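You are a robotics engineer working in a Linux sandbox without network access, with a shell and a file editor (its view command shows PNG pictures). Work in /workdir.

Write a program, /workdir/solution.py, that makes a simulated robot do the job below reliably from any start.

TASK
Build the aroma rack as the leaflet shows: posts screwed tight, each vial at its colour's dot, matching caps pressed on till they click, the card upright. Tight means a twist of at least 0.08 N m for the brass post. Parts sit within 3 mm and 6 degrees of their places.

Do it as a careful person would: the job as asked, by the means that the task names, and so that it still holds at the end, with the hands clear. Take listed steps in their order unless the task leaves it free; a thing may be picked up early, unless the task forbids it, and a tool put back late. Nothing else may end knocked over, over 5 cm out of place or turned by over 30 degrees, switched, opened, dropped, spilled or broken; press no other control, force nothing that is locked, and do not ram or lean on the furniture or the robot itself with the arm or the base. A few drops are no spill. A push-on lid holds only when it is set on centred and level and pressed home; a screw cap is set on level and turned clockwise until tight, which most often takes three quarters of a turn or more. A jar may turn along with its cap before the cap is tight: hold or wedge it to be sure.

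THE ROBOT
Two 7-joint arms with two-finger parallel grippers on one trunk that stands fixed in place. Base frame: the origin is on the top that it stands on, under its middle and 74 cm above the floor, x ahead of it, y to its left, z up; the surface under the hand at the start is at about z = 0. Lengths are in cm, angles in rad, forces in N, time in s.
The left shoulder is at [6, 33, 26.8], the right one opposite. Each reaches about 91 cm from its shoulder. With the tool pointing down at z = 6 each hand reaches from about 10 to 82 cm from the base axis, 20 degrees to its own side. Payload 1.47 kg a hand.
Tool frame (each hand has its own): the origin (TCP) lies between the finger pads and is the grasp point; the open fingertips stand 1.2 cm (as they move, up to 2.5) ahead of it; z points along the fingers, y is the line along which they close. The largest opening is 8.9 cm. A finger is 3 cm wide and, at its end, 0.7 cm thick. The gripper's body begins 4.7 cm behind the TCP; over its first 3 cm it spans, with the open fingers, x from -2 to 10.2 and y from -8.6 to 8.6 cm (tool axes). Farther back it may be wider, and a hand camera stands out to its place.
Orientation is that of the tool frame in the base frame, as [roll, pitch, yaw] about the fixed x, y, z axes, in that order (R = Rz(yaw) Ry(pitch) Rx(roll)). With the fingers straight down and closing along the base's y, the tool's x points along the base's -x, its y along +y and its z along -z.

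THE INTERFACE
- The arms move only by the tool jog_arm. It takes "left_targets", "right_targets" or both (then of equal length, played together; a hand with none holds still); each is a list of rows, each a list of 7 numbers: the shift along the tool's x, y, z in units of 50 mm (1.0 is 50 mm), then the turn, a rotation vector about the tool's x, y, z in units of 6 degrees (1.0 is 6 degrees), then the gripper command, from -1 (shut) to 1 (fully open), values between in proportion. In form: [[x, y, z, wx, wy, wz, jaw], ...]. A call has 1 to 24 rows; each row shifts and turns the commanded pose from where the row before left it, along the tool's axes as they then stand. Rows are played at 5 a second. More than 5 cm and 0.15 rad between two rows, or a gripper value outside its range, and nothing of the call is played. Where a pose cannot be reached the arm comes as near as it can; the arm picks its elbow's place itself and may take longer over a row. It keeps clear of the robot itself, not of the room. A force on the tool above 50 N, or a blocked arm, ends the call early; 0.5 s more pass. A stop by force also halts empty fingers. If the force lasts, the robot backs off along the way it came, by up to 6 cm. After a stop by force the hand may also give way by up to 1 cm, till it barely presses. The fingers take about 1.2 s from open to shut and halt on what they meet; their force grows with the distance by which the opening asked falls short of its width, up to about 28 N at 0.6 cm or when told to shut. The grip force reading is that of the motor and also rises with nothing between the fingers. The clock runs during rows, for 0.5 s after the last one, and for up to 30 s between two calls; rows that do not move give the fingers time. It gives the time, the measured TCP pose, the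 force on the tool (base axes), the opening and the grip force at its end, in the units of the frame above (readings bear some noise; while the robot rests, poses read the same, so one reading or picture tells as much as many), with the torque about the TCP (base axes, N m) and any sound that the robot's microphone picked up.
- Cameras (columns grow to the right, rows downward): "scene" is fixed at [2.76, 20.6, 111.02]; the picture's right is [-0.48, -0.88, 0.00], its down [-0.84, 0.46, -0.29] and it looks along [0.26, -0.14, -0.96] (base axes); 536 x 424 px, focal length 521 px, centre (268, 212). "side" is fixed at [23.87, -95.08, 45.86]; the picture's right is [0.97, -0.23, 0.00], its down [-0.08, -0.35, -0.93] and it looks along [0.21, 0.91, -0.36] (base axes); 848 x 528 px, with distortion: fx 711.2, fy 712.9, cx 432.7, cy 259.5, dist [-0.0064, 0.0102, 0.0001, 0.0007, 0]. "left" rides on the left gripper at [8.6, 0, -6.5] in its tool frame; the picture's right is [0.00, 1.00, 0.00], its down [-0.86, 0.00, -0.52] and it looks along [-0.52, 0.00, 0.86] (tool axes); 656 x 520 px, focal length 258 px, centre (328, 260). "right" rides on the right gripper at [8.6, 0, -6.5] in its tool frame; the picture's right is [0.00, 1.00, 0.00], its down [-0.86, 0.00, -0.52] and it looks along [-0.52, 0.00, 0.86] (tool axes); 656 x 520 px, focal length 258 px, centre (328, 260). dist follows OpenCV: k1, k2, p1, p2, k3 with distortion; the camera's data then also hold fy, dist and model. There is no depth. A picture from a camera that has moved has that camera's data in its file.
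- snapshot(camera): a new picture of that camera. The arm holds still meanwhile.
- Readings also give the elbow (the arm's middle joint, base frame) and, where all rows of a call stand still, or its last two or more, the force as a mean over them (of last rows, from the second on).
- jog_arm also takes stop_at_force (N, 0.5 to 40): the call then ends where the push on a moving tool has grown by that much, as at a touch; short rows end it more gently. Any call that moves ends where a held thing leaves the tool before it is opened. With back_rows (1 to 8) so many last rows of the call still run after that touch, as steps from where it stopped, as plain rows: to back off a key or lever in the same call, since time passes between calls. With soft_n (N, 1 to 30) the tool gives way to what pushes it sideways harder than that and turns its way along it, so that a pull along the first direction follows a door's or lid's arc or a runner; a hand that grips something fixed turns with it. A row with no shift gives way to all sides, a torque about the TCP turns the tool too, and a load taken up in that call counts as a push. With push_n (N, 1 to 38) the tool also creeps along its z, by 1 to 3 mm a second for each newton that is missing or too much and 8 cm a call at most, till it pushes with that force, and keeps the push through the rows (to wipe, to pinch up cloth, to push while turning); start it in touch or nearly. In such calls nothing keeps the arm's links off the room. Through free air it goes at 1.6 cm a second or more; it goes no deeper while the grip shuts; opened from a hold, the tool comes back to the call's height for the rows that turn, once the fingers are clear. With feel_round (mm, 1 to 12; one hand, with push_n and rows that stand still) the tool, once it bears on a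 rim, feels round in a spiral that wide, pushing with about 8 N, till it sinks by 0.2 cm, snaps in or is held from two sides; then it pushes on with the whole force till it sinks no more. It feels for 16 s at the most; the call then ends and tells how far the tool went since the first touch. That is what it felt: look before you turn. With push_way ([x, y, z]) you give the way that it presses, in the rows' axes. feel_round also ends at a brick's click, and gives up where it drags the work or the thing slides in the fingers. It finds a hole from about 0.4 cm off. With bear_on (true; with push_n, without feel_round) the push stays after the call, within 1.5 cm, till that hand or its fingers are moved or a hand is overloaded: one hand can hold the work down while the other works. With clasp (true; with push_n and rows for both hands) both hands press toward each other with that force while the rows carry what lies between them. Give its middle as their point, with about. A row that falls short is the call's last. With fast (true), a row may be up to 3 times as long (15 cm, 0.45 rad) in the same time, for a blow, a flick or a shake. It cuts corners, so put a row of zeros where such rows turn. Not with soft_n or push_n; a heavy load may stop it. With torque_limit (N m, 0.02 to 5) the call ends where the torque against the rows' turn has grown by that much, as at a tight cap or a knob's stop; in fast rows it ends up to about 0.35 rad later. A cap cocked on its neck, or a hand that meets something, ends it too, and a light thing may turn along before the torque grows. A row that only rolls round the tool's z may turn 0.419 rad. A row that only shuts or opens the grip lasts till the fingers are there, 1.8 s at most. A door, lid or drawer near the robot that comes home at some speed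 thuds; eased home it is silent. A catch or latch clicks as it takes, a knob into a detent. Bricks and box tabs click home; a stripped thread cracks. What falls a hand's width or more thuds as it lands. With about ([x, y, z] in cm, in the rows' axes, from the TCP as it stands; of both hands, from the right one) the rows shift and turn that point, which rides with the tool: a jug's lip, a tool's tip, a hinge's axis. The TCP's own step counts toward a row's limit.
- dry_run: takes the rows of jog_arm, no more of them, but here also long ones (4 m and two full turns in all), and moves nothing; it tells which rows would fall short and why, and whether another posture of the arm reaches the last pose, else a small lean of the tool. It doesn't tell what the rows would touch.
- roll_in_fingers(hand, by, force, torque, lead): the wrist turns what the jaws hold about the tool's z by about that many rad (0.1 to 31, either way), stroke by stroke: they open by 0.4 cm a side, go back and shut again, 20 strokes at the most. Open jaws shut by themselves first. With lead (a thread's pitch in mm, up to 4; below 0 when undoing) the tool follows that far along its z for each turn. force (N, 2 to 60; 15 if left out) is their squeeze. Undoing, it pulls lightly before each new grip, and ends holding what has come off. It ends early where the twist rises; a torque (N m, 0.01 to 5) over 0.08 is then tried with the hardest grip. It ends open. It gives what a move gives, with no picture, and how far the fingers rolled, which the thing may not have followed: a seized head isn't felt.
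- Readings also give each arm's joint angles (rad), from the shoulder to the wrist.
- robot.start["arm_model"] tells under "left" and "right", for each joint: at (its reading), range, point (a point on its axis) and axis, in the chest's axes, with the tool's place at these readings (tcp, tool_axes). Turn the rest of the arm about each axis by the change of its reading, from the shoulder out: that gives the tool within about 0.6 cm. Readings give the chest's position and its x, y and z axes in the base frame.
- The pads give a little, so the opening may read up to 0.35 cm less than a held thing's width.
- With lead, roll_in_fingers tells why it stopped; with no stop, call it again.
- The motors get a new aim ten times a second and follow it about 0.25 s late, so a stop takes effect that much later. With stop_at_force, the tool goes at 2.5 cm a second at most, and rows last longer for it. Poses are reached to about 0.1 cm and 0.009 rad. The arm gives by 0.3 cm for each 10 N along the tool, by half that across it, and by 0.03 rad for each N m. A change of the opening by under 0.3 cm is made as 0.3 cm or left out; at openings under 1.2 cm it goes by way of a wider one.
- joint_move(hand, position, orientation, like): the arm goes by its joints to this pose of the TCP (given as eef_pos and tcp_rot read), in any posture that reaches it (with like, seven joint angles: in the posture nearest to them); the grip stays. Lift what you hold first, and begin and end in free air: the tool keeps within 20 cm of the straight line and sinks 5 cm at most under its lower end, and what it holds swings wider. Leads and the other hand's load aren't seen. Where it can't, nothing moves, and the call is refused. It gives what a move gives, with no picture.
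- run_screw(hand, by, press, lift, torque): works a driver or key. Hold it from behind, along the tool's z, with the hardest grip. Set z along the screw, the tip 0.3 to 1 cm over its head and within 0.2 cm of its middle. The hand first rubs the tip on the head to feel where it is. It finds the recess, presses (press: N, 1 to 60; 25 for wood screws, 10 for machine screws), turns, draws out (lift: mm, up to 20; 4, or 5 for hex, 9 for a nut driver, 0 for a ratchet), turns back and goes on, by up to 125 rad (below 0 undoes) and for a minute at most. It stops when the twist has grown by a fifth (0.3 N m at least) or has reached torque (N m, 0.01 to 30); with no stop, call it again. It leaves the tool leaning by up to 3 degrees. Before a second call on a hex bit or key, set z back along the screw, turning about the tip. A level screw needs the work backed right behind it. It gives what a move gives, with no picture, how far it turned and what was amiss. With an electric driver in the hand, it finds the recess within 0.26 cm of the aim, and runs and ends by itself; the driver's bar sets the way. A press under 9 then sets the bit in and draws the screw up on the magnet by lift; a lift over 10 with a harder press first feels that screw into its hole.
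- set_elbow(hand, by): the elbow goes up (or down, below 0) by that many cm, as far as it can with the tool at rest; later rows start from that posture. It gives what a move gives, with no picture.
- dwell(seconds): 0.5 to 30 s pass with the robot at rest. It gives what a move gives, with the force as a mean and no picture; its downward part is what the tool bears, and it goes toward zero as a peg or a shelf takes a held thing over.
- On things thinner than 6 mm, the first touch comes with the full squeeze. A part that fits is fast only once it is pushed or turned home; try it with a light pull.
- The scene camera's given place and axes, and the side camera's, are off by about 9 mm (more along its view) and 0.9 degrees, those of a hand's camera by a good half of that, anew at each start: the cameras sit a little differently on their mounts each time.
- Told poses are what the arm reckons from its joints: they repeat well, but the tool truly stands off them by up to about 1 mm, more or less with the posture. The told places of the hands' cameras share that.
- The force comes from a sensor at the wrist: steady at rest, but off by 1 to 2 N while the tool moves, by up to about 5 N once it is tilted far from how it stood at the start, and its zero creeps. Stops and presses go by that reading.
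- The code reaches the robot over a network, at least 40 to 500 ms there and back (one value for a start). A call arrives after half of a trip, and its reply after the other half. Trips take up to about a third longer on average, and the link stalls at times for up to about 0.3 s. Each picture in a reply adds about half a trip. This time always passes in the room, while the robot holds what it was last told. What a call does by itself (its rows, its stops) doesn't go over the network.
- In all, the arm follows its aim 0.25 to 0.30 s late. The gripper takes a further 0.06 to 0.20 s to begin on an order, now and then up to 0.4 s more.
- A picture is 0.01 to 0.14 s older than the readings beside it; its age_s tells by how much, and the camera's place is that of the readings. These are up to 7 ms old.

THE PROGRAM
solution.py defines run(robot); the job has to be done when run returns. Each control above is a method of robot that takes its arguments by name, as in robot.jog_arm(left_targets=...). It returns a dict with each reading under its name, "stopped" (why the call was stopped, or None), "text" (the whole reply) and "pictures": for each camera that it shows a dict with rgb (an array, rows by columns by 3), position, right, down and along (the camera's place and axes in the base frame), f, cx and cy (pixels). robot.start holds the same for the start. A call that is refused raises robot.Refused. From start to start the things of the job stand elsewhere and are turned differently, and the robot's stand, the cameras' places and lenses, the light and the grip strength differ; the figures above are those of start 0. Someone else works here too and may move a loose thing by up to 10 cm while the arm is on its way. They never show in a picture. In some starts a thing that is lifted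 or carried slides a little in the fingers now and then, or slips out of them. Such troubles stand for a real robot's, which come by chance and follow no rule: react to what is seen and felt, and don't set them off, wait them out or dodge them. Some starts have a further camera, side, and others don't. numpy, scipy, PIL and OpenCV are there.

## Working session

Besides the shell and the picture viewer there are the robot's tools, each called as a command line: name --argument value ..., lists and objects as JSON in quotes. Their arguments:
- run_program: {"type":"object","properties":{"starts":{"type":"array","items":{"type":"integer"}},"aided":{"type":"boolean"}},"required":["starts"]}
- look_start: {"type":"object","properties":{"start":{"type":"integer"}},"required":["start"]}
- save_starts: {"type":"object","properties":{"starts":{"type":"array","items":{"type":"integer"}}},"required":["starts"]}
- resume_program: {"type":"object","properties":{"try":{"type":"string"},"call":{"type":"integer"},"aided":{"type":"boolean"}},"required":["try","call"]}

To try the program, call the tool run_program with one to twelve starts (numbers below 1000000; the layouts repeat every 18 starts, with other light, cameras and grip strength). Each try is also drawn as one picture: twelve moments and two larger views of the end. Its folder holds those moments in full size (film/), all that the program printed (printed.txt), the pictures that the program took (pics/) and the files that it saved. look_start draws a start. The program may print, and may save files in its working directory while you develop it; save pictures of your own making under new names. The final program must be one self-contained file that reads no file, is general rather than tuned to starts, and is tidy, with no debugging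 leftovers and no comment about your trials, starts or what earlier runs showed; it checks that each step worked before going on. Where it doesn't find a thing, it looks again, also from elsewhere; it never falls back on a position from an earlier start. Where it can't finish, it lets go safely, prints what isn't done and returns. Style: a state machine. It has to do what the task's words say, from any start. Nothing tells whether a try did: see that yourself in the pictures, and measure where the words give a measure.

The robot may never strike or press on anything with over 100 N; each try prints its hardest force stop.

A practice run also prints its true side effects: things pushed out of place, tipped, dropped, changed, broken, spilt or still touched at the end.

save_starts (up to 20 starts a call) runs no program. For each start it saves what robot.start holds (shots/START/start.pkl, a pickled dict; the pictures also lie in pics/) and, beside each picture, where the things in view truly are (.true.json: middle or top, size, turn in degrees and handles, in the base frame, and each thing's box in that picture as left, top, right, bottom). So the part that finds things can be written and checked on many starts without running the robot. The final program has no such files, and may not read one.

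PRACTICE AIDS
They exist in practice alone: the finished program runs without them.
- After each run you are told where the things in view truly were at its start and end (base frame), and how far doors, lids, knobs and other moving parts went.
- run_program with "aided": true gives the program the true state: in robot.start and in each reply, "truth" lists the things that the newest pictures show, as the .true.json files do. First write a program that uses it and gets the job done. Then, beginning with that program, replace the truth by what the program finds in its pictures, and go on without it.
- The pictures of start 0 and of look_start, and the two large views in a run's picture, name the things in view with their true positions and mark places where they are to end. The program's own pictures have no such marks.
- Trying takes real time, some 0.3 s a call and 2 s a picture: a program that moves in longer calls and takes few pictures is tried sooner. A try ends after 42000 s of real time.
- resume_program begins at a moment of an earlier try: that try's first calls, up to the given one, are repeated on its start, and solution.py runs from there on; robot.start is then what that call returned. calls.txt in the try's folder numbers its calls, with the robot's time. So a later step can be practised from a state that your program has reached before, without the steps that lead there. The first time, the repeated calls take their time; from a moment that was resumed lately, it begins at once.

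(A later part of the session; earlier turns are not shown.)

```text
[746 1453s p207] verify 0.93 [-0.01  0.   -0.1 ] | err [ 0.05 -0.11 -0.02] tilt 0 est 0.1
[752 1462s p209] confirm base 0.74 [-0.  0.  0.] | err [ 0.01  0.03 -0.51] tilt 0 est 0.4
[752 1462s p209] inspect post 1 0.20 0.27 [-0.01  0.02  0.6 ] | err [ 0.02 -0.02  0.7 ] tilt 0 est 0.3
[752 1462s p209] inspect post 2 0.20 0.30 [-0.02  0.02  0.47] | err [0.01 0.01 0.56] tilt 0 est 0.2
[752 1462s p209] inspect rail 0.65 0.79 [0.03 0.02 0.08] | err [ 0.03 -0.06  0.12] tilt 0 est 0.5
[752 1462s p209] inspect red vial 0.04 0.11 [-0.01  0.02 -0.02] | err [ 0.02 -0.07  0.03] tilt 0 est 0.3
[752 1462s p209] inspect yellow vial 0.21 0.31 [ 0.01  0.01 -0.02] | err [ 0.02 -0.02  0.03] tilt 0 est 0.4
[752 1462s p209] inspect green vial 0.27 0.82 [0.   0.   0.09] | err [-0.01 -0.08  0.13] tilt 0 est 0.3
[752 1462s p209] inspect purple vial 0.26 0.83 [ 0.   -0.01  0.32] | err [-0.02 -0.03  0.36] tilt 0 est 0.4
[752 1462s p209] inspect black vial 0.22 0.48 [0.02 0.02 0.26] | err [-0.02 -0.03  0.29] tilt 0 est 0.4
[752 1462s p209] inspect red cap 0.90 0.90 [0.   0.05 0.13] | err [ 0.05 -0.05  0.24] tilt 0 est 0.3
[752 1462s p209] inspect yellow cap 0.98 0.60 [ 0.    0.01 -0.02] | err [ 0.04 -0.04  0.08] tilt 0 est 0.5
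[752 1462s p209] inspect green cap 0.99 0.73 [-0.01  0.04  0.05] | err [ 0.   -0.05  0.15] tilt 0 est 0.3
[752 1462s p209] inspect purple cap 1.00 0.78 [-0.    0.04  0.08] | err [0.   0.02 0.17] tilt 0 est 0.3
[752 1462s p209] inspect black cap 0.99 0.79 [-0.02  0.06  0.03] | err [-0.03 -0.01  0.12] tilt 0 est 0.4
[752 1462s p209] inspect card 0.55 0.71 [-0.05  0.04 -0.02] | err [ 0.04 -0.07  0.06] tilt 0 est 0.3
[752 1462s p209] lean 0.25 0.72 | err [ 0.07 -0.    0.08] tilt 0 est 0.1
The aroma rack is built.
[753 1467s p209] END

start 368: the program ran to its end; ended at 1176 s after 568 calls; force stops 0; side effects: none; picture: runs/021_start368/film.png
truly, at the start (base frame, cm): aroma rack base middle [15.5, 3.7, 2.6], turned 104.0 degrees; holed rail middle [32.9, -4.9, 1.4], turned -77.0 degrees; cherry vial middle [28.2, 27.2, 5.8], turned -90.0 degrees; lemon vial middle [25.2, 34.2, 5.8], turned -90.0 degrees; mint vial middle [35.2, 27.2, 5.8], turned -90.0 degrees; violet vial middle [18.2, 34.2, 5.8], turned -90.0 degrees; pepper vial middle [32.2, 34.2, 5.8], turned -90.0 degrees; key card middle [40.2, -25.8, 5.4], turned -90.0 degrees; brass post middle [18.0, 28.5, 1.7], turned 113.0 degrees; brass post middle [9.6, -23.5, 0.8], turned 3.0 degrees; red vial cap middle [23.1, -33.2, 1.8], turned 174.0 degrees; yellow vial cap middle [26.9, -26.3, 1.8], turned 47.0 degrees; green vial cap middle [32.2, -29.8, 1.8], turned -90.0 degrees; purple vial cap middle [34.7, -22.8, 1.8], turned -90.0 degrees; black vial cap middle [17.2, -28.6, 1.8], turned 1.0 degrees; beige work board middle [30.7, 2.2, 1.6], turned -90.0 degrees
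truly, at the end (base frame, cm): aroma rack base middle [19.6, 2.6, 2.6], turned 90.0 degrees; holed rail middle [19.3, -1.5, 7.8], turned -90.0 degrees; cherry vial middle [19.3, -10.2, 7.0], turned -105.0 degrees; lemon vial middle [19.3, -5.9, 7.0], turned -131.0 degrees; mint vial middle [19.2, -1.4, 7.0], turned 33.0 degrees; violet vial middle [19.3, 3.0, 7.0], turned -178.0 degrees; pepper vial middle [19.3, 7.4, 7.0], turned 164.0 degrees; key card middle [40.2, -25.8, 5.4], turned -90.0 degrees; brass post middle [19.3, -14.0, 5.9], turned 25.0 degrees; brass post middle [19.3, 11.2, 5.9], turned -78.0 degrees; red vial cap middle [19.3, -10.2, 11.6], turned 160.0 degrees; yellow vial cap middle [19.3, -5.9, 11.6], turned -147.0 degrees; green vial cap middle [19.2, -1.4, 11.6], turned 15.0 degrees; purple vial cap middle [19.3, 3.0, 11.6], turned 121.0 degrees; black vial cap middle [17.2, -28.6, 1.8], turned 1.0 degrees
 PLAN black cap seat left 0.84 0.00 0.58 6.00 
[530 1115s p146] TROUBLE take joint_move was refused: it found no way there; nothing moved 
[530 1115s p146] PLAN black cap seat left 0.85 0.00 0.60 6.00 
[533 1120s p147] confirm black cap 0.90 [ 0.   -0.05  0.  ] | err [-0.01 -0.    0.04] tilt 0 est 0.5
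[535 1124s p147] touched [-0.01  0.02  4.89] left hand out of reach, approached as far as the arm can: row 1 (row 1: the arm would meet the robot's body; short by 0.9 cm and 0.0 rad) | left joints allow a turn about the tool's z of: [0.349, -0.175] 
[535 1124s p147] TROUBLE take the black cap could not be reached 
[544 1137s p149] confirm black cap 0.88 [0.01 0.03 0.  ] | err [-0.    0.03  0.04] tilt 0 est 0.5
[544 1137s p149] PLAN black cap seat left 0.88 0.00 0.63 6.00 
[545 1137s p149] TROUBLE take joint_move was refused: it found no way there; nothing moved 
[545 1137s p149] PLAN black cap seat left 2.31 0.00 2.05 6.00 
[547 1140s p149] TROUBLE take joint_move was refused: it found no way there; nothing moved 
[547 1140s p149] PLAN black cap seat left 2.33 0.00 2.07 6.00 
[548 1140s p149] TROUBLE take joint_move was refused: it found no way there; nothing moved 
[548 1140s p149] PLAN black cap seat left 2.33 0.00 2.07 6.00 
[549 1140s p149] TROUBLE take joint_move was refused: it found no way there; nothing moved 
[549 1140s p149] PLAN black cap seat left 2.34 0.00 2.08 6.00 
[551 1144s p149] TROUBLE take joint_move was refused: it found no way there; nothing moved 
[551 1144s p149] PLAN black cap seat left 2.35 0.00 2.09 6.00 
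[554 1152s p150] confirm black cap 0.90 [ 0.   -0.04  0.  ] | err [-0.   -0.01  0.04] tilt 0 est 0.5
[556 1156s p150] touched [0.04 0.05 4.91] left hand out of reach, approached as far as the arm can: row 1 (row 1: the arm would meet the robot's body; short by 0.9 cm and 0.0 rad) | left joints allow a turn about the tool's z of: [0.349, -0.175] 
[556 1156s p150] TROUBLE take the black cap could not be reached 
[565 1169s p152] confirm black cap 0.87 [-0.02  0.04  0.  ] | err [-0.02  0.04  0.05] tilt 0 est 0.5
[565 1169s p152] PLAN black cap seat left 2.38 0.00 2.12 6.00 
[566 1169s p152] TROUBLE take joint_move was refused: it found no way there; nothing moved 
[566 1169s p152] PLAN black cap seat left 3.19 0.90 2.03 6.00 
[566 1169s p152] TROUBLE take the left arm has no free way 
[566 1169s p152] TROUBLE choose the black cap could not be fitted 
Not done (the black cap could not be fitted): black cap, card.
[568 1176s p152] END

start 369: the program ran to its end; ended at 993 s after 575 calls; force stops 0; side effects: none; picture: runs/021_start369/film.png
truly, at the start (base frame, cm): aroma rack base middle [20.4, 2.2, 2.6], turned -90.0 degrees; holed rail middle [46.7, 12.6, 1.4], turned 40.0 degrees; cherry vial middle [28.2, 27.2, 5.8], turned -90.0 degrees; lemon vial middle [25.2, 34.2, 5.8], turned -90.0 degrees; mint vial middle [35.2, 27.2, 5.8], turned -90.0 degrees; violet vial middle [18.2, 34.2, 5.8], turned -90.0 degrees; pepper vial middle [32.2, 34.2, 5.8], turned -90.0 degrees; key card middle [40.2, -25.8, 5.4], turned -90.0 degrees; brass post middle [12.2, 22.8, 0.8], turned 115.0 degrees; brass post middle [12.0, -19.6, 1.0], turned 138.0 degrees; red vial cap middle [25.2, -29.8, 1.8], turned -90.0 degrees; yellow vial cap middle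 [28.0, -25.4, 1.8], turned 23.0 degrees; green vial cap middle [32.3, -32.4, 1.8], turned -148.0 degrees; purple vial cap middle [34.7, -22.8, 1.8], turned -90.0 degrees; black vial cap middle [18.2, -29.8, 1.8], turned -90.0 degrees; beige work board middle [30.7, 2.2, 1.6], turned -90.0 degrees
truly, at the end (base frame, cm): aroma rack base middle [26.7, 2.0, 2.6], turned -90.0 degrees; holed rail middle [46.8, 12.6, 1.4], turned 40.0 degrees; cherry vial middle [28.2, 27.2, 5.8], turned -90.0 degrees; lemon vial middle [25.2, 34.2, 5.8], turned -90.0 degrees; mint vial middle [35.2, 27.2, 5.8], turned -90.0 degrees; violet vial middle [18.2, 34.2, 5.8], turned -90.0 degrees; pepper vial middle [32.2, 34.2, 5.8], turned -90.0 degrees; key card middle [40.2, -25.8, 5.4], turned -90.0 degrees; brass post middle [39.1, 17.7, 1.7], turned 134.0 degrees; brass post middle [27.0, 18.6, 5.9], turned 68.0 degrees; red vial cap middle [25.2, -29.8, 1.8], turned -90.0 degrees; yellow vial cap middle [28.0, -25.4, 1.8], turned 23.0 degrees; green vial cap middle [32.3, -32.4, 1.8], turned -148.0 degrees; purple vial cap middle [34.7, -22.8, 1.8], turned -90.0 degrees; black vial cap middle [18.2, -29.8, 1.8], turned -90.0 degrees
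9 [-0.03 -0.02 -0.01] | err [-0.04 -0.04  0.06] tilt 90 est 89.8
[532 937s p155] confirm post 2 0.71 [ 0.02  0.   -0.02] | err [-0.01 -0.04  0.04] tilt 90 est 89.9
[533 939s p155] grip 1.55 27.20 [-0.49 -0.96 -0.88] 
[534 939s p156] in hand 0.53 [ 0.03 -0.02 -0.01] [-0.01 -0.02 -0.06] 1.55 | err [-0.   -0.03  0.06] tilt 90 est 89.9 true in hand [0.38 0.01 2.41]
[537 942s p157] in hand 0.56 [ 0.01 -0.    0.01] [-0.   -0.01 -0.01] 1.55 | err [ 0.06 -0.07  0.11] tilt 90 est 89.9 true in hand [0.43 0.1  2.44]
[538 942s p157] TROUBLE set_down joint_move was refused: it found no way there; nothing moved 
[541 944s p158] in hand 0.59 [-0.  0. -0.] [-0.   -0.02 -0.01] 1.55 | err [ 0.03 -0.05  0.07] tilt 90 est 89.9 true in hand [0.41 0.08 2.42]
[543 949s p158] lowered (np.float64(0.0), np.float64(0.0)) [ 0.07 -0.03 -0.04] [-0.8 -1.1 -0.8] left joints allow a turn about the tool's z of: [2.094, -4.014] 
[546 952s p159] confirm post 2 0.77 [ 0.05 -0.01 -0.01] | err [ 0.03 -0.04  0.04] tilt 90 est 89.8
[553 962s p161] confirm post 2 0.80 [0. 0. 0.] | err [ 0.05 -0.03  0.06] tilt 90 est 89.9
[553 962s p161] PLAN post 2 [[ -0.    -0.     1.  ]
 [ 38.66 -13.86   0.9 ]] left 0.32 0.00 0.11 6.00 
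[556 968s p162] confirm post 2 0.80 [-0.02 -0.02 -0.01] | err [ 0.03 -0.05  0.05] tilt 90 est 89.9
[559 974s p163] confirm post 2 0.73 [ 0.01  0.01 -0.01] | err [ 0.04 -0.04  0.04] tilt 90 est 89.9
[560 975s p163] grip 1.55 28.00 [-0.53 -0.83 -0.73] 
[561 975s p164] in hand 0.55 [ 0.03 -0.02 -0.01] [-0.03 -0.   -0.09] 1.55 | err [ 0.05 -0.05  0.08] tilt 90 est 89.9 true in hand [0.4  0.05 2.41]
[564 978s p165] in hand 0.59 [0.01 0.   0.02] [-0.   -0.   -0.01] 1.55 | err [ 0.02 -0.05  0.11] tilt 90 est 89.9 true in hand [0.39 0.07 2.46]
[565 978s p165] TROUBLE set_down joint_move was refused: it found no way there; nothing moved 
[568 980s p166] in hand 0.59 [-0.  0. -0.] [-0.   -0.01 -0.01] 1.55 | err [-0.   -0.07  0.04] tilt 90 est 89.9 true in hand [0.36 0.05 2.44]
[570 985s p166] lowered (np.float64(0.0), np.float64(0.0)) [ 0.03 -0.08 -0.02] [-0.9 -1.  -1.1] left joints allow a turn about the tool's z of: [2.094, -4.014] 
[573 988s p167] confirm post 2 0.77 [ 0.03 -0.05 -0.01] | err [-0.03 -0.1   0.03] tilt 90 est 89.9
[573 988s p167] TROUBLE choose the post 2 could not be fitted 
Not done (the post 2 could not be fitted): post 2, rail, red vial, yellow vial, green vial, purple vial, black vial, red cap, yellow cap, green cap, purple cap, black cap, card.
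[575 992s p167] END

start 370: the program ran to its end; ended at 1296 s after 697 calls; force stops 0; side effects: none; picture: runs/021_start370/film.png
truly, at the start (base frame, cm): aroma rack base middle [20.4, 2.2, 2.6], turned -90.0 degrees; holed rail middle [43.8, 3.5, 1.4], turned -128.0 degrees; cherry vial middle [28.2, 27.2, 5.8], turned -90.0 degrees; lemon vial middle [25.2, 34.2, 5.8], turned -90.0 degrees; mint vial middle [35.2, 27.2, 5.8], turned -90.0 degrees; violet vial middle [18.2, 34.2, 5.8], turned -90.0 degrees; pepper vial middle [32.2, 34.2, 5.8], turned -90.0 degrees; key card middle [40.2, -25.8, 5.4], turned -90.0 degrees; brass post middle [19.9, 23.8, 1.7], turned 144.0 degrees; brass post middle [18.0, -25.4, 1.7], turned -98.0 degrees; red vial cap middle [22.9, -31.4, 1.8], turned 132.0 degrees; yellow vial cap middle [28.0, -20.2, 1.8], turned -29.0 degrees; green vial cap middle [34.8, -31.8, 1.8], turned 132.0 degrees; purple vial cap middle [30.5, -25.2, 1.8], turned 90.0 degrees; black vial cap middle [18.2, -29.8, 1.8], turned -90.0 degrees; beige work board middle [30.7, 2.2, 1.6], turned -90.0 degrees
truly, at the end (base frame, cm): aroma rack base middle [26.6, 2.1, 2.6], turned -110.0 degrees; holed rail middle [28.3, 5.7, 7.8], turned -110.0 degrees; cherry vial middle [31.3, 13.9, 7.0], turned -12.0 degrees; lemon vial middle [29.8, 9.7, 7.0], turned -171.0 degrees; mint vial middle [28.3, 5.7, 7.0], turned 72.0 degrees; violet vial middle [26.7, 1.6, 7.0], turned -20.0 degrees; pepper vial middle [25.2, -2.5, 7.0], turned -84.0 degrees; key card middle [21.9, -11.5, 7.6], turned -110.0 degrees; brass post middle [23.9, -6.1, 5.9], turned 95.0 degrees; brass post middle [32.6, 17.5, 5.9], turned -13.0 degrees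; red vial cap middle [31.3, 13.9, 11.6], turned 53.0 degrees; yellow vial cap middle [29.8, 9.7, 11.6], turned -126.0 degrees; green vial cap middle [28.3, 5.7, 11.6], turned -22.0 degrees; purple vial cap middle [26.7, 1.6, 11.6], turned -140.0 degrees; black vial cap middle [25.2, -2.5, 11.6], turned -109.0 degrees
ght joints allow a turn about the tool's z of: [4.189, -3.665] 
[658 1246s p184] lean 1.89 0.71 | err [-0.05 -0.03  0.06] tilt 2 est 1.6
[659 1247s p184] guided 0.40 
[663 1252s p185] lean -4.99 0.67 | err [-0.08 -0.09  0.03] tilt 5 est 5.3
[665 1254s p185] guided 0.40 
[669 1258s p186] lean -5.00 0.68 | err [-0.07 -0.13  0.03] tilt 5 est 5.3
[671 1261s p186] guided 0.40 
[675 1265s p187] lean -4.73 0.69 | err [-0.09 -0.11  0.03] tilt 5 est 5.0
[677 1268s p187] guided 0.40 
[681 1272s p188] lean 1.92 0.85 | err [-0.06 -0.06  0.05] tilt 2 est 1.6
[683 1275s p188] guided 0.40 
[687 1279s p189] lean 0.08 0.78 | err [0.01 0.02 0.06] tilt 0 est 0.2
[689 1282s p190] confirm base 0.83 [0.   0.02 0.  ] | err [-0.05  0.03 -0.53] tilt 0 est 0.3
[689 1282s p190] verify 0.89 [ 0.03 -0.01 -0.04] | err [0.01 0.01 0.01] tilt 0 est 0.2
[695 1288s p192] confirm base 0.84 [-0.02 -0.01  0.  ] | err [-0.07  0.02 -0.52] tilt 0 est 0.4
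[695 1288s p192] inspect post 1 0.20 0.33 [-0.03  0.01  0.45] | err [-0.09  0.09  0.55] tilt 0 est 0.2
[695 1288s p192] inspect post 2 0.20 0.38 [-0.02  0.02  0.44] | err [-0.05  0.05  0.5 ] tilt 0 est 0.3
[695 1288s p192] inspect rail 0.68 0.83 [ 0.02 -0.02  0.05] | err [-0.06  0.03  0.08] tilt 0 est 0.4
[695 1288s p192] inspect red vial 0.08 0.13 [0.01 0.01 0.05] | err [-0.04  0.13  0.09] tilt 0 est 0.4
[695 1288s p192] inspect yellow vial 0.00 0.00 [0. 0. 0.] | err [-0.07  0.18  0.04] tilt 0 est 0.4
[695 1288s p192] inspect green vial 0.25 0.78 [0.   0.02 0.  ] | err [-0.09  0.08  0.03] tilt 0 est 0.3
[695 1288s p192] inspect purple vial 0.27 0.76 [-0.02  0.04 -0.04] | err [-0.04  0.08 -0.02] tilt 0 est 0.2
[695 1288s p192] inspect black vial 0.26 0.63 [-0.01  0.01 -0.16] | err [-0.03  0.01 -0.14] tilt 0 est 0.3
[695 1288s p192] inspect red cap 0.93 0.87 [-0.04 -0.07  0.25] | err [-0.08  0.03  0.34] tilt 0 est 0.4
[695 1288s p192] inspect yellow cap 0.68 0.93 [-0.02 -0.04  0.34] | err [-0.06  0.13  0.43] tilt 0 est 0.3
[695 1288s p192] inspect green cap 0.98 0.78 [0.01 0.05 0.06] | err [-0.05  0.08  0.14] tilt 0 est 0.3
[695 1288s p192] inspect purple cap 0.99 0.82 [-0.05  0.08  0.09] | err [-0.03  0.09  0.17] tilt 0 est 0.2
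[695 1288s p192] inspect black cap 0.99 0.84 [-0.05  0.05  0.06] | err [-0.04  0.03  0.13] tilt 0 est 0.3
[695 1288s p192] inspect card 0.60 0.75 [ 0.   -0.   -0.04] | err [-0.02 -0.    0.02] tilt 0 est 0.2
[695 1288s p192] lean 0.42 0.78 | err [0.   0.02 0.06] tilt 0 est 0.1
The aroma rack is built.
[697 1296s p192] END

start 372: the program ran to its end; ended at 1186 s after 608 calls; force stops 0; side effects: none; picture: runs/021_start372/film.png
truly, at the start (base frame, cm): aroma rack base middle [19.5, -6.9, 2.6], turned -90.0 degrees; holed rail middle [38.2, -13.7, 1.4], turned 110.0 degrees; cherry vial middle [27.3, 18.1, 5.8], turned -90.0 degrees; lemon vial middle [24.3, 25.1, 5.8], turned -90.0 degrees; mint vial middle [34.3, 18.2, 5.8], turned -90.0 degrees; violet vial middle [17.3, 25.1, 5.8], turned -90.0 degrees; pepper vial middle [31.3, 25.1, 5.8], turned -90.0 degrees; key card middle [39.4, -34.8, 5.4], turned -90.0 degrees; brass post middle [9.8, 13.9, 0.8], turned 61.0 degrees; brass post middle [19.2, -35.0, 1.7], turned -34.0 degrees; red vial cap middle [24.8, -41.5, 1.8], turned -176.0 degrees; yellow vial cap middle [27.1, -23.0, 1.8], turned -81.0 degrees; green vial cap middle [34.7, -40.1, 1.8], turned -2.0 degrees; purple vial cap middle [34.8, -34.5, 1.8], turned 9.0 degrees; black vial cap middle [17.4, -38.9, 1.8], turned -90.0 degrees; aroma rack leaflet middle [57.7, -44.0, 13.3], turned -89.0 degrees
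truly, at the end (base frame, cm): aroma rack base middle [19.5, -6.8, 2.6], turned -90.0 degrees; holed rail middle [19.8, -2.7, 7.8], turned 90.0 degrees; cherry vial middle [19.7, 6.0, 7.0], turned 150.0 degrees; lemon vial middle [19.8, 1.6, 7.0], turned -121.0 degrees; mint vial middle [19.7, -2.8, 7.0], turned -74.0 degrees; violet vial middle [19.8, -7.1, 7.0], turned -29.0 degrees; pepper vial middle [19.8, -11.5, 7.0], turned -121.0 degrees; key card middle [19.9, -21.1, 7.6], turned -90.0 degrees; brass post middle [19.8, 9.8, 5.9], turned 143.0 degrees; brass post middle [19.7, -15.4, 5.9], turned 19.0 degrees; red vial cap middle [19.7, 6.0, 11.6], turned -26.0 degrees; yellow vial cap middle [19.8, 1.6, 11.6], turned 103.0 degrees; green vial cap middle [19.7, -2.8, 11.6], turned 131.0 degrees; purple vial cap middle [19.8, -7.1, 11.6], turned 84.0 degrees; black vial cap middle [19.8, -11.5, 11.6], turned 105.0 degrees
se 0.76 [-0.02 -0.02 -0.  ] | err [ 0.02  0.03 -0.5 ] tilt 0 est 0.3
[589 1159s p165] in hand 0.76 [ 0.    0.01 -0.02] [-0.09  0.02  0.06] 0.24 | err [0.09 0.04 0.06] tilt 0 est 0.2 true in hand [ 0.07 -0.06  4.53]
[589 1159s p165] confirm base 0.52 [-0.01  0.01 -0.  ] | err [ 0.01  0.04 -0.5 ] tilt 0 est 0.3
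[591 1162s p165] lowered (np.float64(0.0), np.float64(0.0)) [-0.01  0.09  0.01] [ 0.7 -0.5  0.6] right joints allow a turn about the tool's z of: [2.793, -3.142] 
[594 1165s p166] lean 5.14 0.62 | err [ 0.02 -0.01  0.08] tilt 5 est 4.9
[595 1167s p166] guided 0.40 
[599 1171s p167] lean -1.00 0.65 | err [-0.    0.02  0.1 ] tilt 1 est 1.3
[601 1174s p168] confirm base 0.75 [ 0.01  0.02 -0.  ] | err [ 0.02  0.07 -0.5 ] tilt 0 est 0.3
[601 1174s p168] verify 0.53 [ 0.06 -0.01  1.05] | err [ 0.04 -0.02  1.15] tilt 1 est 1.1
[607 1181s p170] confirm base 0.63 [ 0.01 -0.01 -0.  ] | err [ 0.03  0.06 -0.5 ] tilt 0 est 0.3
[607 1181s p170] inspect post 1 0.20 0.16 [-0.   -0.    0.54] | err [0.05 0.05 0.63] tilt 0 est 0.3
[607 1181s p170] inspect post 2 0.33 0.51 [-0.01  0.    0.1 ] | err [0.14 0.06 0.2 ] tilt 0 est 0.3
[607 1181s p170] inspect rail 0.64 0.70 [ 0.02  0.02 -0.01] | err [ 0.08 -0.03  0.03] tilt 0 est 0.3
[607 1181s p170] inspect red vial 0.10 0.11 [-0.    0.04  0.53] | err [0.15 0.12 0.57] tilt 0 est 0.4
[607 1181s p170] inspect yellow vial 0.35 0.54 [-0.01  0.01  0.49] | err [0.04 0.07 0.53] tilt 0 est 0.2
[607 1181s p170] inspect green vial 0.27 0.57 [-0.03 -0.03 -0.61] | err [ 0.11  0.01 -0.57] tilt 0 est 0.2
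[607 1181s p170] inspect purple vial 0.26 0.72 [ 0.    0.01 -0.58] | err [ 0.07 -0.03 -0.54] tilt 0 est 0.4
[607 1181s p170] inspect black vial 0.27 0.75 [-0.   -0.    0.65] | err [ 0.05 -0.04  0.7 ] tilt 0 est 0.3
[607 1181s p170] inspect red cap 0.92 0.81 [-0.1  -0.04  0.14] | err [0.08 0.02 0.23] tilt 0 est 0.2
[607 1181s p170] inspect yellow cap 0.98 0.60 [ 0.   -0.06 -0.01] | err [ 0.09 -0.01  0.08] tilt 0 est 0.4
[607 1181s p170] inspect green cap 0.99 0.72 [-0.07 -0.07  0.02] | err [ 0.11 -0.01  0.11] tilt 0 est 0.3
[607 1181s p170] inspect purple cap 0.99 0.74 [ 0.  0. -0.] | err [ 0.08 -0.04  0.09] tilt 0 est 0.4
[607 1181s p170] inspect black cap 0.98 0.72 [0.01 0.01 0.01] | err [ 0.09 -0.03  0.11] tilt 0 est 0.4
[607 1181s p170] inspect card 0.52 0.52 [ 0.01 -0.02  0.17] | err [-0.03 -0.06  0.27] tilt 1 est 0.3
[607 1181s p170] lean -1.38 0.56 | err [0.06 0.05 0.1 ] tilt 1 est 1.7
The aroma rack is built.
[608 1186s p170] END
```

```bash
cd /workdir; for r in runs/021_*; do echo "== $r"; grep -a TROUBLE $r/printed.txt | sed 's/^\[[^]]*\] //' | cut -c1-110 | uniq -c | head -12; done
```

```text
== runs/021_start360
      1 TROUBLE take joint_move was refused: it found no way there; nothing moved 
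== runs/021_start361
      4 TROUBLE set_down joint_move was refused: it found no way there; nothing moved 
      1 TROUBLE take the left hand was stopped: stopped in row 4 (left hand): the held thing left the tool; the comman
      1 TROUBLE put_back the post 1 has slipped out of the fingers 
      9 TROUBLE set_down joint_move was refused: it found no way there; nothing moved 
      1 TROUBLE choose the post 1 could not be fitted 
== runs/021_start362
      1 TROUBLE take the post 2 could not be reached 
      2 TROUBLE set_down joint_move was refused: it found no way there; nothing moved 
      1 TROUBLE put_back the post 2 does not go down to its place 
      1 TROUBLE locate the post 2 is nowhere to be seen 
== runs/021_start363
     16 TROUBLE set_down joint_move was refused: it found no way there; nothing moved 
      1 TROUBLE choose the post 1 could not be fitted 
== runs/021_start364
== runs/021_start365
     16 TROUBLE set_down joint_move was refused: it found no way there; nothing moved 
      1 TROUBLE choose the post 1 could not be fitted 
== runs/021_start366
     16 TROUBLE set_down joint_move was refused: it found no way there; nothing moved 
      1 TROUBLE choose the post 1 could not be fitted 
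== runs/021_start367
      1 TROUBLE take the left arm has no free way 
      1 TROUBLE take joint_move was refused: it found no way there; nothing moved 
      1 TROUBLE take the left arm has no free way 
      1 TROUBLE take joint_move was refused: it found no way there; nothing moved 
      1 TROUBLE take the post 2 could not be reached 
      2 TROUBLE take the left arm has no free way 
      2 TROUBLE take the yellow vial is not at its place 
      1 TROUBLE verify the green vial has not stayed in its seat 
      1 TROUBLE take the purple cap is not between the fingers 
== runs/021_start368
      1 TROUBLE take the left arm has no free way 
     10 TROUBLE take joint_move was refused: it found no way there; nothing moved 
      1 TROUBLE take the black cap could not be reached 
      1 TROUBLE take joint_move was refused: it found no way there; nothing moved 
      1 TROUBLE take the black cap could not be reached 
      5 TROUBLE take joint_move was refused: it found no way there; nothing moved 
      1 TROUBLE take the black cap could not be reached 
      1 TROUBLE take joint_move was refused: it found no way there; nothing moved 
      1 TROUBLE take the left arm has no free way 
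      1 TROUBLE choose the black cap could not be fitted 
== runs/021_start369
      1 TROUBLE take joint_move was refused: it found no way there; nothing moved 
     13 TROUBLE set_down joint_move was refused: it found no way there; nothing moved 
      1 TROUBLE choose the post 2 could not be fitted 
== runs/021_start370
      1 TROUBLE take joint_move was refused: it found no way there; nothing moved 
      1 TROUBLE insert the left arm was stopped: stopped (left hand): the held thing left the tool; the commanded pose
      1 TROUBLE put_back the rail has slipped out of the fingers 
      1 TROUBLE verify the green vial has not stayed in its seat 
      6 TROUBLE take joint_move was refused: it found no way there; nothing moved 
      1 TROUBLE take the left hand was stopped: stopped in row 4 (left hand): the held thing left the tool; the comman
      1 TROUBLE put_back the yellow cap has slipped out of the fingers 
      2 TROUBLE take the black cap could not be reached 
      1 TROUBLE take joint_move was refused: it found no way there; nothing moved 
== runs/021_start372
      2 TROUBLE set_down joint_move was refused: it found no way there; nothing moved 
      1 TROUBLE take joint_move was refused: it found no way there; nothing moved 
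      1 TROUBLE take the yellow cap has left its place 
```

```bash
cd /workdir; grep -ah "coax" runs/021_*/printed.txt | sed -e 's/\(left\|right\) joints allow a turn about the tool.s z of: [^]]*]//; s/  */ /g' | cut -c1-260 | head -40
```

```text
[188 338s p54] coax 0 0.38 [-0.39 -0.37 0.28] [ 0.3 -0.33 6.85] | the right tool went since the first touch: [-0.4, -0.35, -0.04] 
[152 334s p46] coax 0 0.37 [ 0.04 -0.06 0.35] [-0.08 -1.33 6.62] | the right tool went since the first touch: [0.0, 0.01, -0.02] 
[266 556s p77] coax 1 0.33 [ 0.11 -0.04 0.39] [ 1.6 -0.6 6.4] 
```

```bash
cd /workdir; ls; ls dev src runs; wc -l src/*.py; cat dev/build.sh dev/note.py dev/tail.py dev/log.sh
```

```text
data
dev
pics
runs
shots
solution.py
src
start0
v
dev:
__pycache__
build.sh
ds.py
ed.py
end.py
geo.py
grips.py
last.py
lib.py
log.sh
mk.py
note.py
p2.py
p3.py
p4.py
p5.py
p6.py
probe.py
t1.py
t10.py
t11.py
t12.py
t13.py
t14.py
t15.py
t16.py
t17.py
t18.py
t19.py
t2.py
t20.py
t21.py
t22.py
t23.py
t24.py
t25.py
t3.py
t4.py
t5.py
t6.py
t7.py
t8.py
t9.py
tail.py
viz.py

runs:
002_start0
003_start0
004_start0
006_start0
006_start7
007_start1
007_start10
007_start11
007_start12
007_start13
007_start2
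007_start3
007_start4
007_start5
007_start6
007_start8
007_start9
008_start108
008_start115
008_start14
008_start15
008_start16
008_start17
009_start115
009_start5
010_start15
011_start15
012_start15
013_start15
014_start3
015_start3
016_start11
016_start15
017_start11
017_start15
018_start11
018_start15
019_start0
019_start15
020_start0
020_start15
020_start3
020_start4
021_start360
021_start361
021_start362
021_start363
021_start364
021_start365
021_start366
021_start367
021_start368
021_start369
021_start370
021_start372

src:
a_head.py
b_arm.py
c_world.py
d_plan.py
e_body.py
f_see.py
g_find.py
h_eyes.py
i_grip.py
j_hands.py
k_fit.py
z_job.py
   121 src/a_head.py
   127 src/b_arm.py
   211 src/c_world.py
   170 src/d_plan.py
   124 src/e_body.py
   234 src/f_see.py
   336 src/g_find.py
   209 src/h_eyes.py
   232 src/i_grip.py
   181 src/j_hands.py
   135 src/k_fit.py
   208 src/z_job.py
  2288 total
#!/bin/bash
# build.sh dev | final | file
cd /workdir; cat src/[a-z]_*.py dev/note.py > dev/lib.py
if [ "$1" = final ]; then python dev/strip.py; elif [ "$1" = dev ]; then cat dev/lib.py dev/tail.py > solution.py; else cat dev/lib.py $1 > solution.py; fi
python -c "import ast;ast.parse(open('solution.py').read())"

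import pickle, os, sys
np.set_printoptions(precision=2, suppress=True, linewidth=200)
TRUTH = {}
NAMES = dict(zip(COLOURS, ('cherry', 'lemon', 'mint', 'violet', 'pepper')))
class Spy:
    def __init__(self, robot):
        self._r = robot; self.start = robot.start; self.Refused = robot.Refused; self.n = 0; self.t = 0; self.pics = 0
        TRUTH['spy'] = self
    def __getattr__(self, name):
        f = getattr(self._r, name)
        def g(**k):
            self.n += 1; self.pics += name == 'snapshot'
            r = f(**k); self.t = r.get('t', self.t)
            if r.get('truth'): TRUTH['now'] = r['truth']
            if name == 'snapshot' and 'eyes' in TRUTH:
                e = TRUTH['eyes']; h = k['camera']; p = dict(r['pictures'][h]); p['rgb'] = cv2.imencode('.png', np.asarray(p['rgb']))[1]
                with open('state.pkl', 'ab') as f_:
                    pickle.dump(dict(n=self.pics, hand=h, pic=p, mounts=dict(e.mounts), tfc=e.tool_from_camera[h], opening=e.body.opening(h), board=e.world.board,
                        poses={q.name: q.pose for q in e.world.parts}, seats={q.name: q.seat for q in e.world.parts}, truth=r.get('truth'), load=e.body.load[h] and (e.body.load[h][0].name, e.body.load[h][1]),
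                        q={x: e.body.posture(x) for x in HANDS}), f_)
            return r
        return g
def note(*a, part=None, frame=None):
    extra = ''
    if part is not None and 'now' in TRUTH:
        name = {'vial': NAMES.get(part.colour), 'cap': part.colour}.get(part.kind, part.kind)
        c = middle_of(part, frame)
        ts = [t for t in TRUTH['now'] if name in t['name']]
        if ts:
            t = min(ts, key=lambda t: length(c - t['centre'])); extra = f"| err {c - t['centre']} tilt {t['tilt']} est {tilt(frame)/DEG:.1f}"
            if a[0] == 'in hand':
                b = TRUTH['eyes'].body; h = [h for h in HANDS if b.load[h]][0]; extra += f" true in hand {apply(inverse(b.tool(h)), t['centre'])}"
    s = TRUTH['spy']
    print(f'[{s.n} {s.t:.0f}s p{s.pics}]', *[f'{x:.2f}' if isinstance(x, (float, np.floating)) else x for x in a], extra, flush=True)

def sound(body):
    known = ('left_', 'right_', 'chest', 't:')
    return ' | '.join(l for l in body.reading['text'].splitlines() if not l.startswith(known) and not l.startswith('stopped in row'))

def run(robot):
    job = Job(Spy(robot)); TRUTH['eyes'] = job.eyes
    job.run(); note('END')
#!/bin/bash
# log.sh RUN [pattern to drop]
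grep -a '^\[' /workdir/runs/$1*/printed.txt | sed -e 's/ | err/ E/; s/np.float64//g; s/\(left\|right\) joints allow a turn about the tool.s z of: [^]]*]//; s/  */ /g; s/\[ /[/g; s/the commanded pose .*//' | cut -c1-210
```

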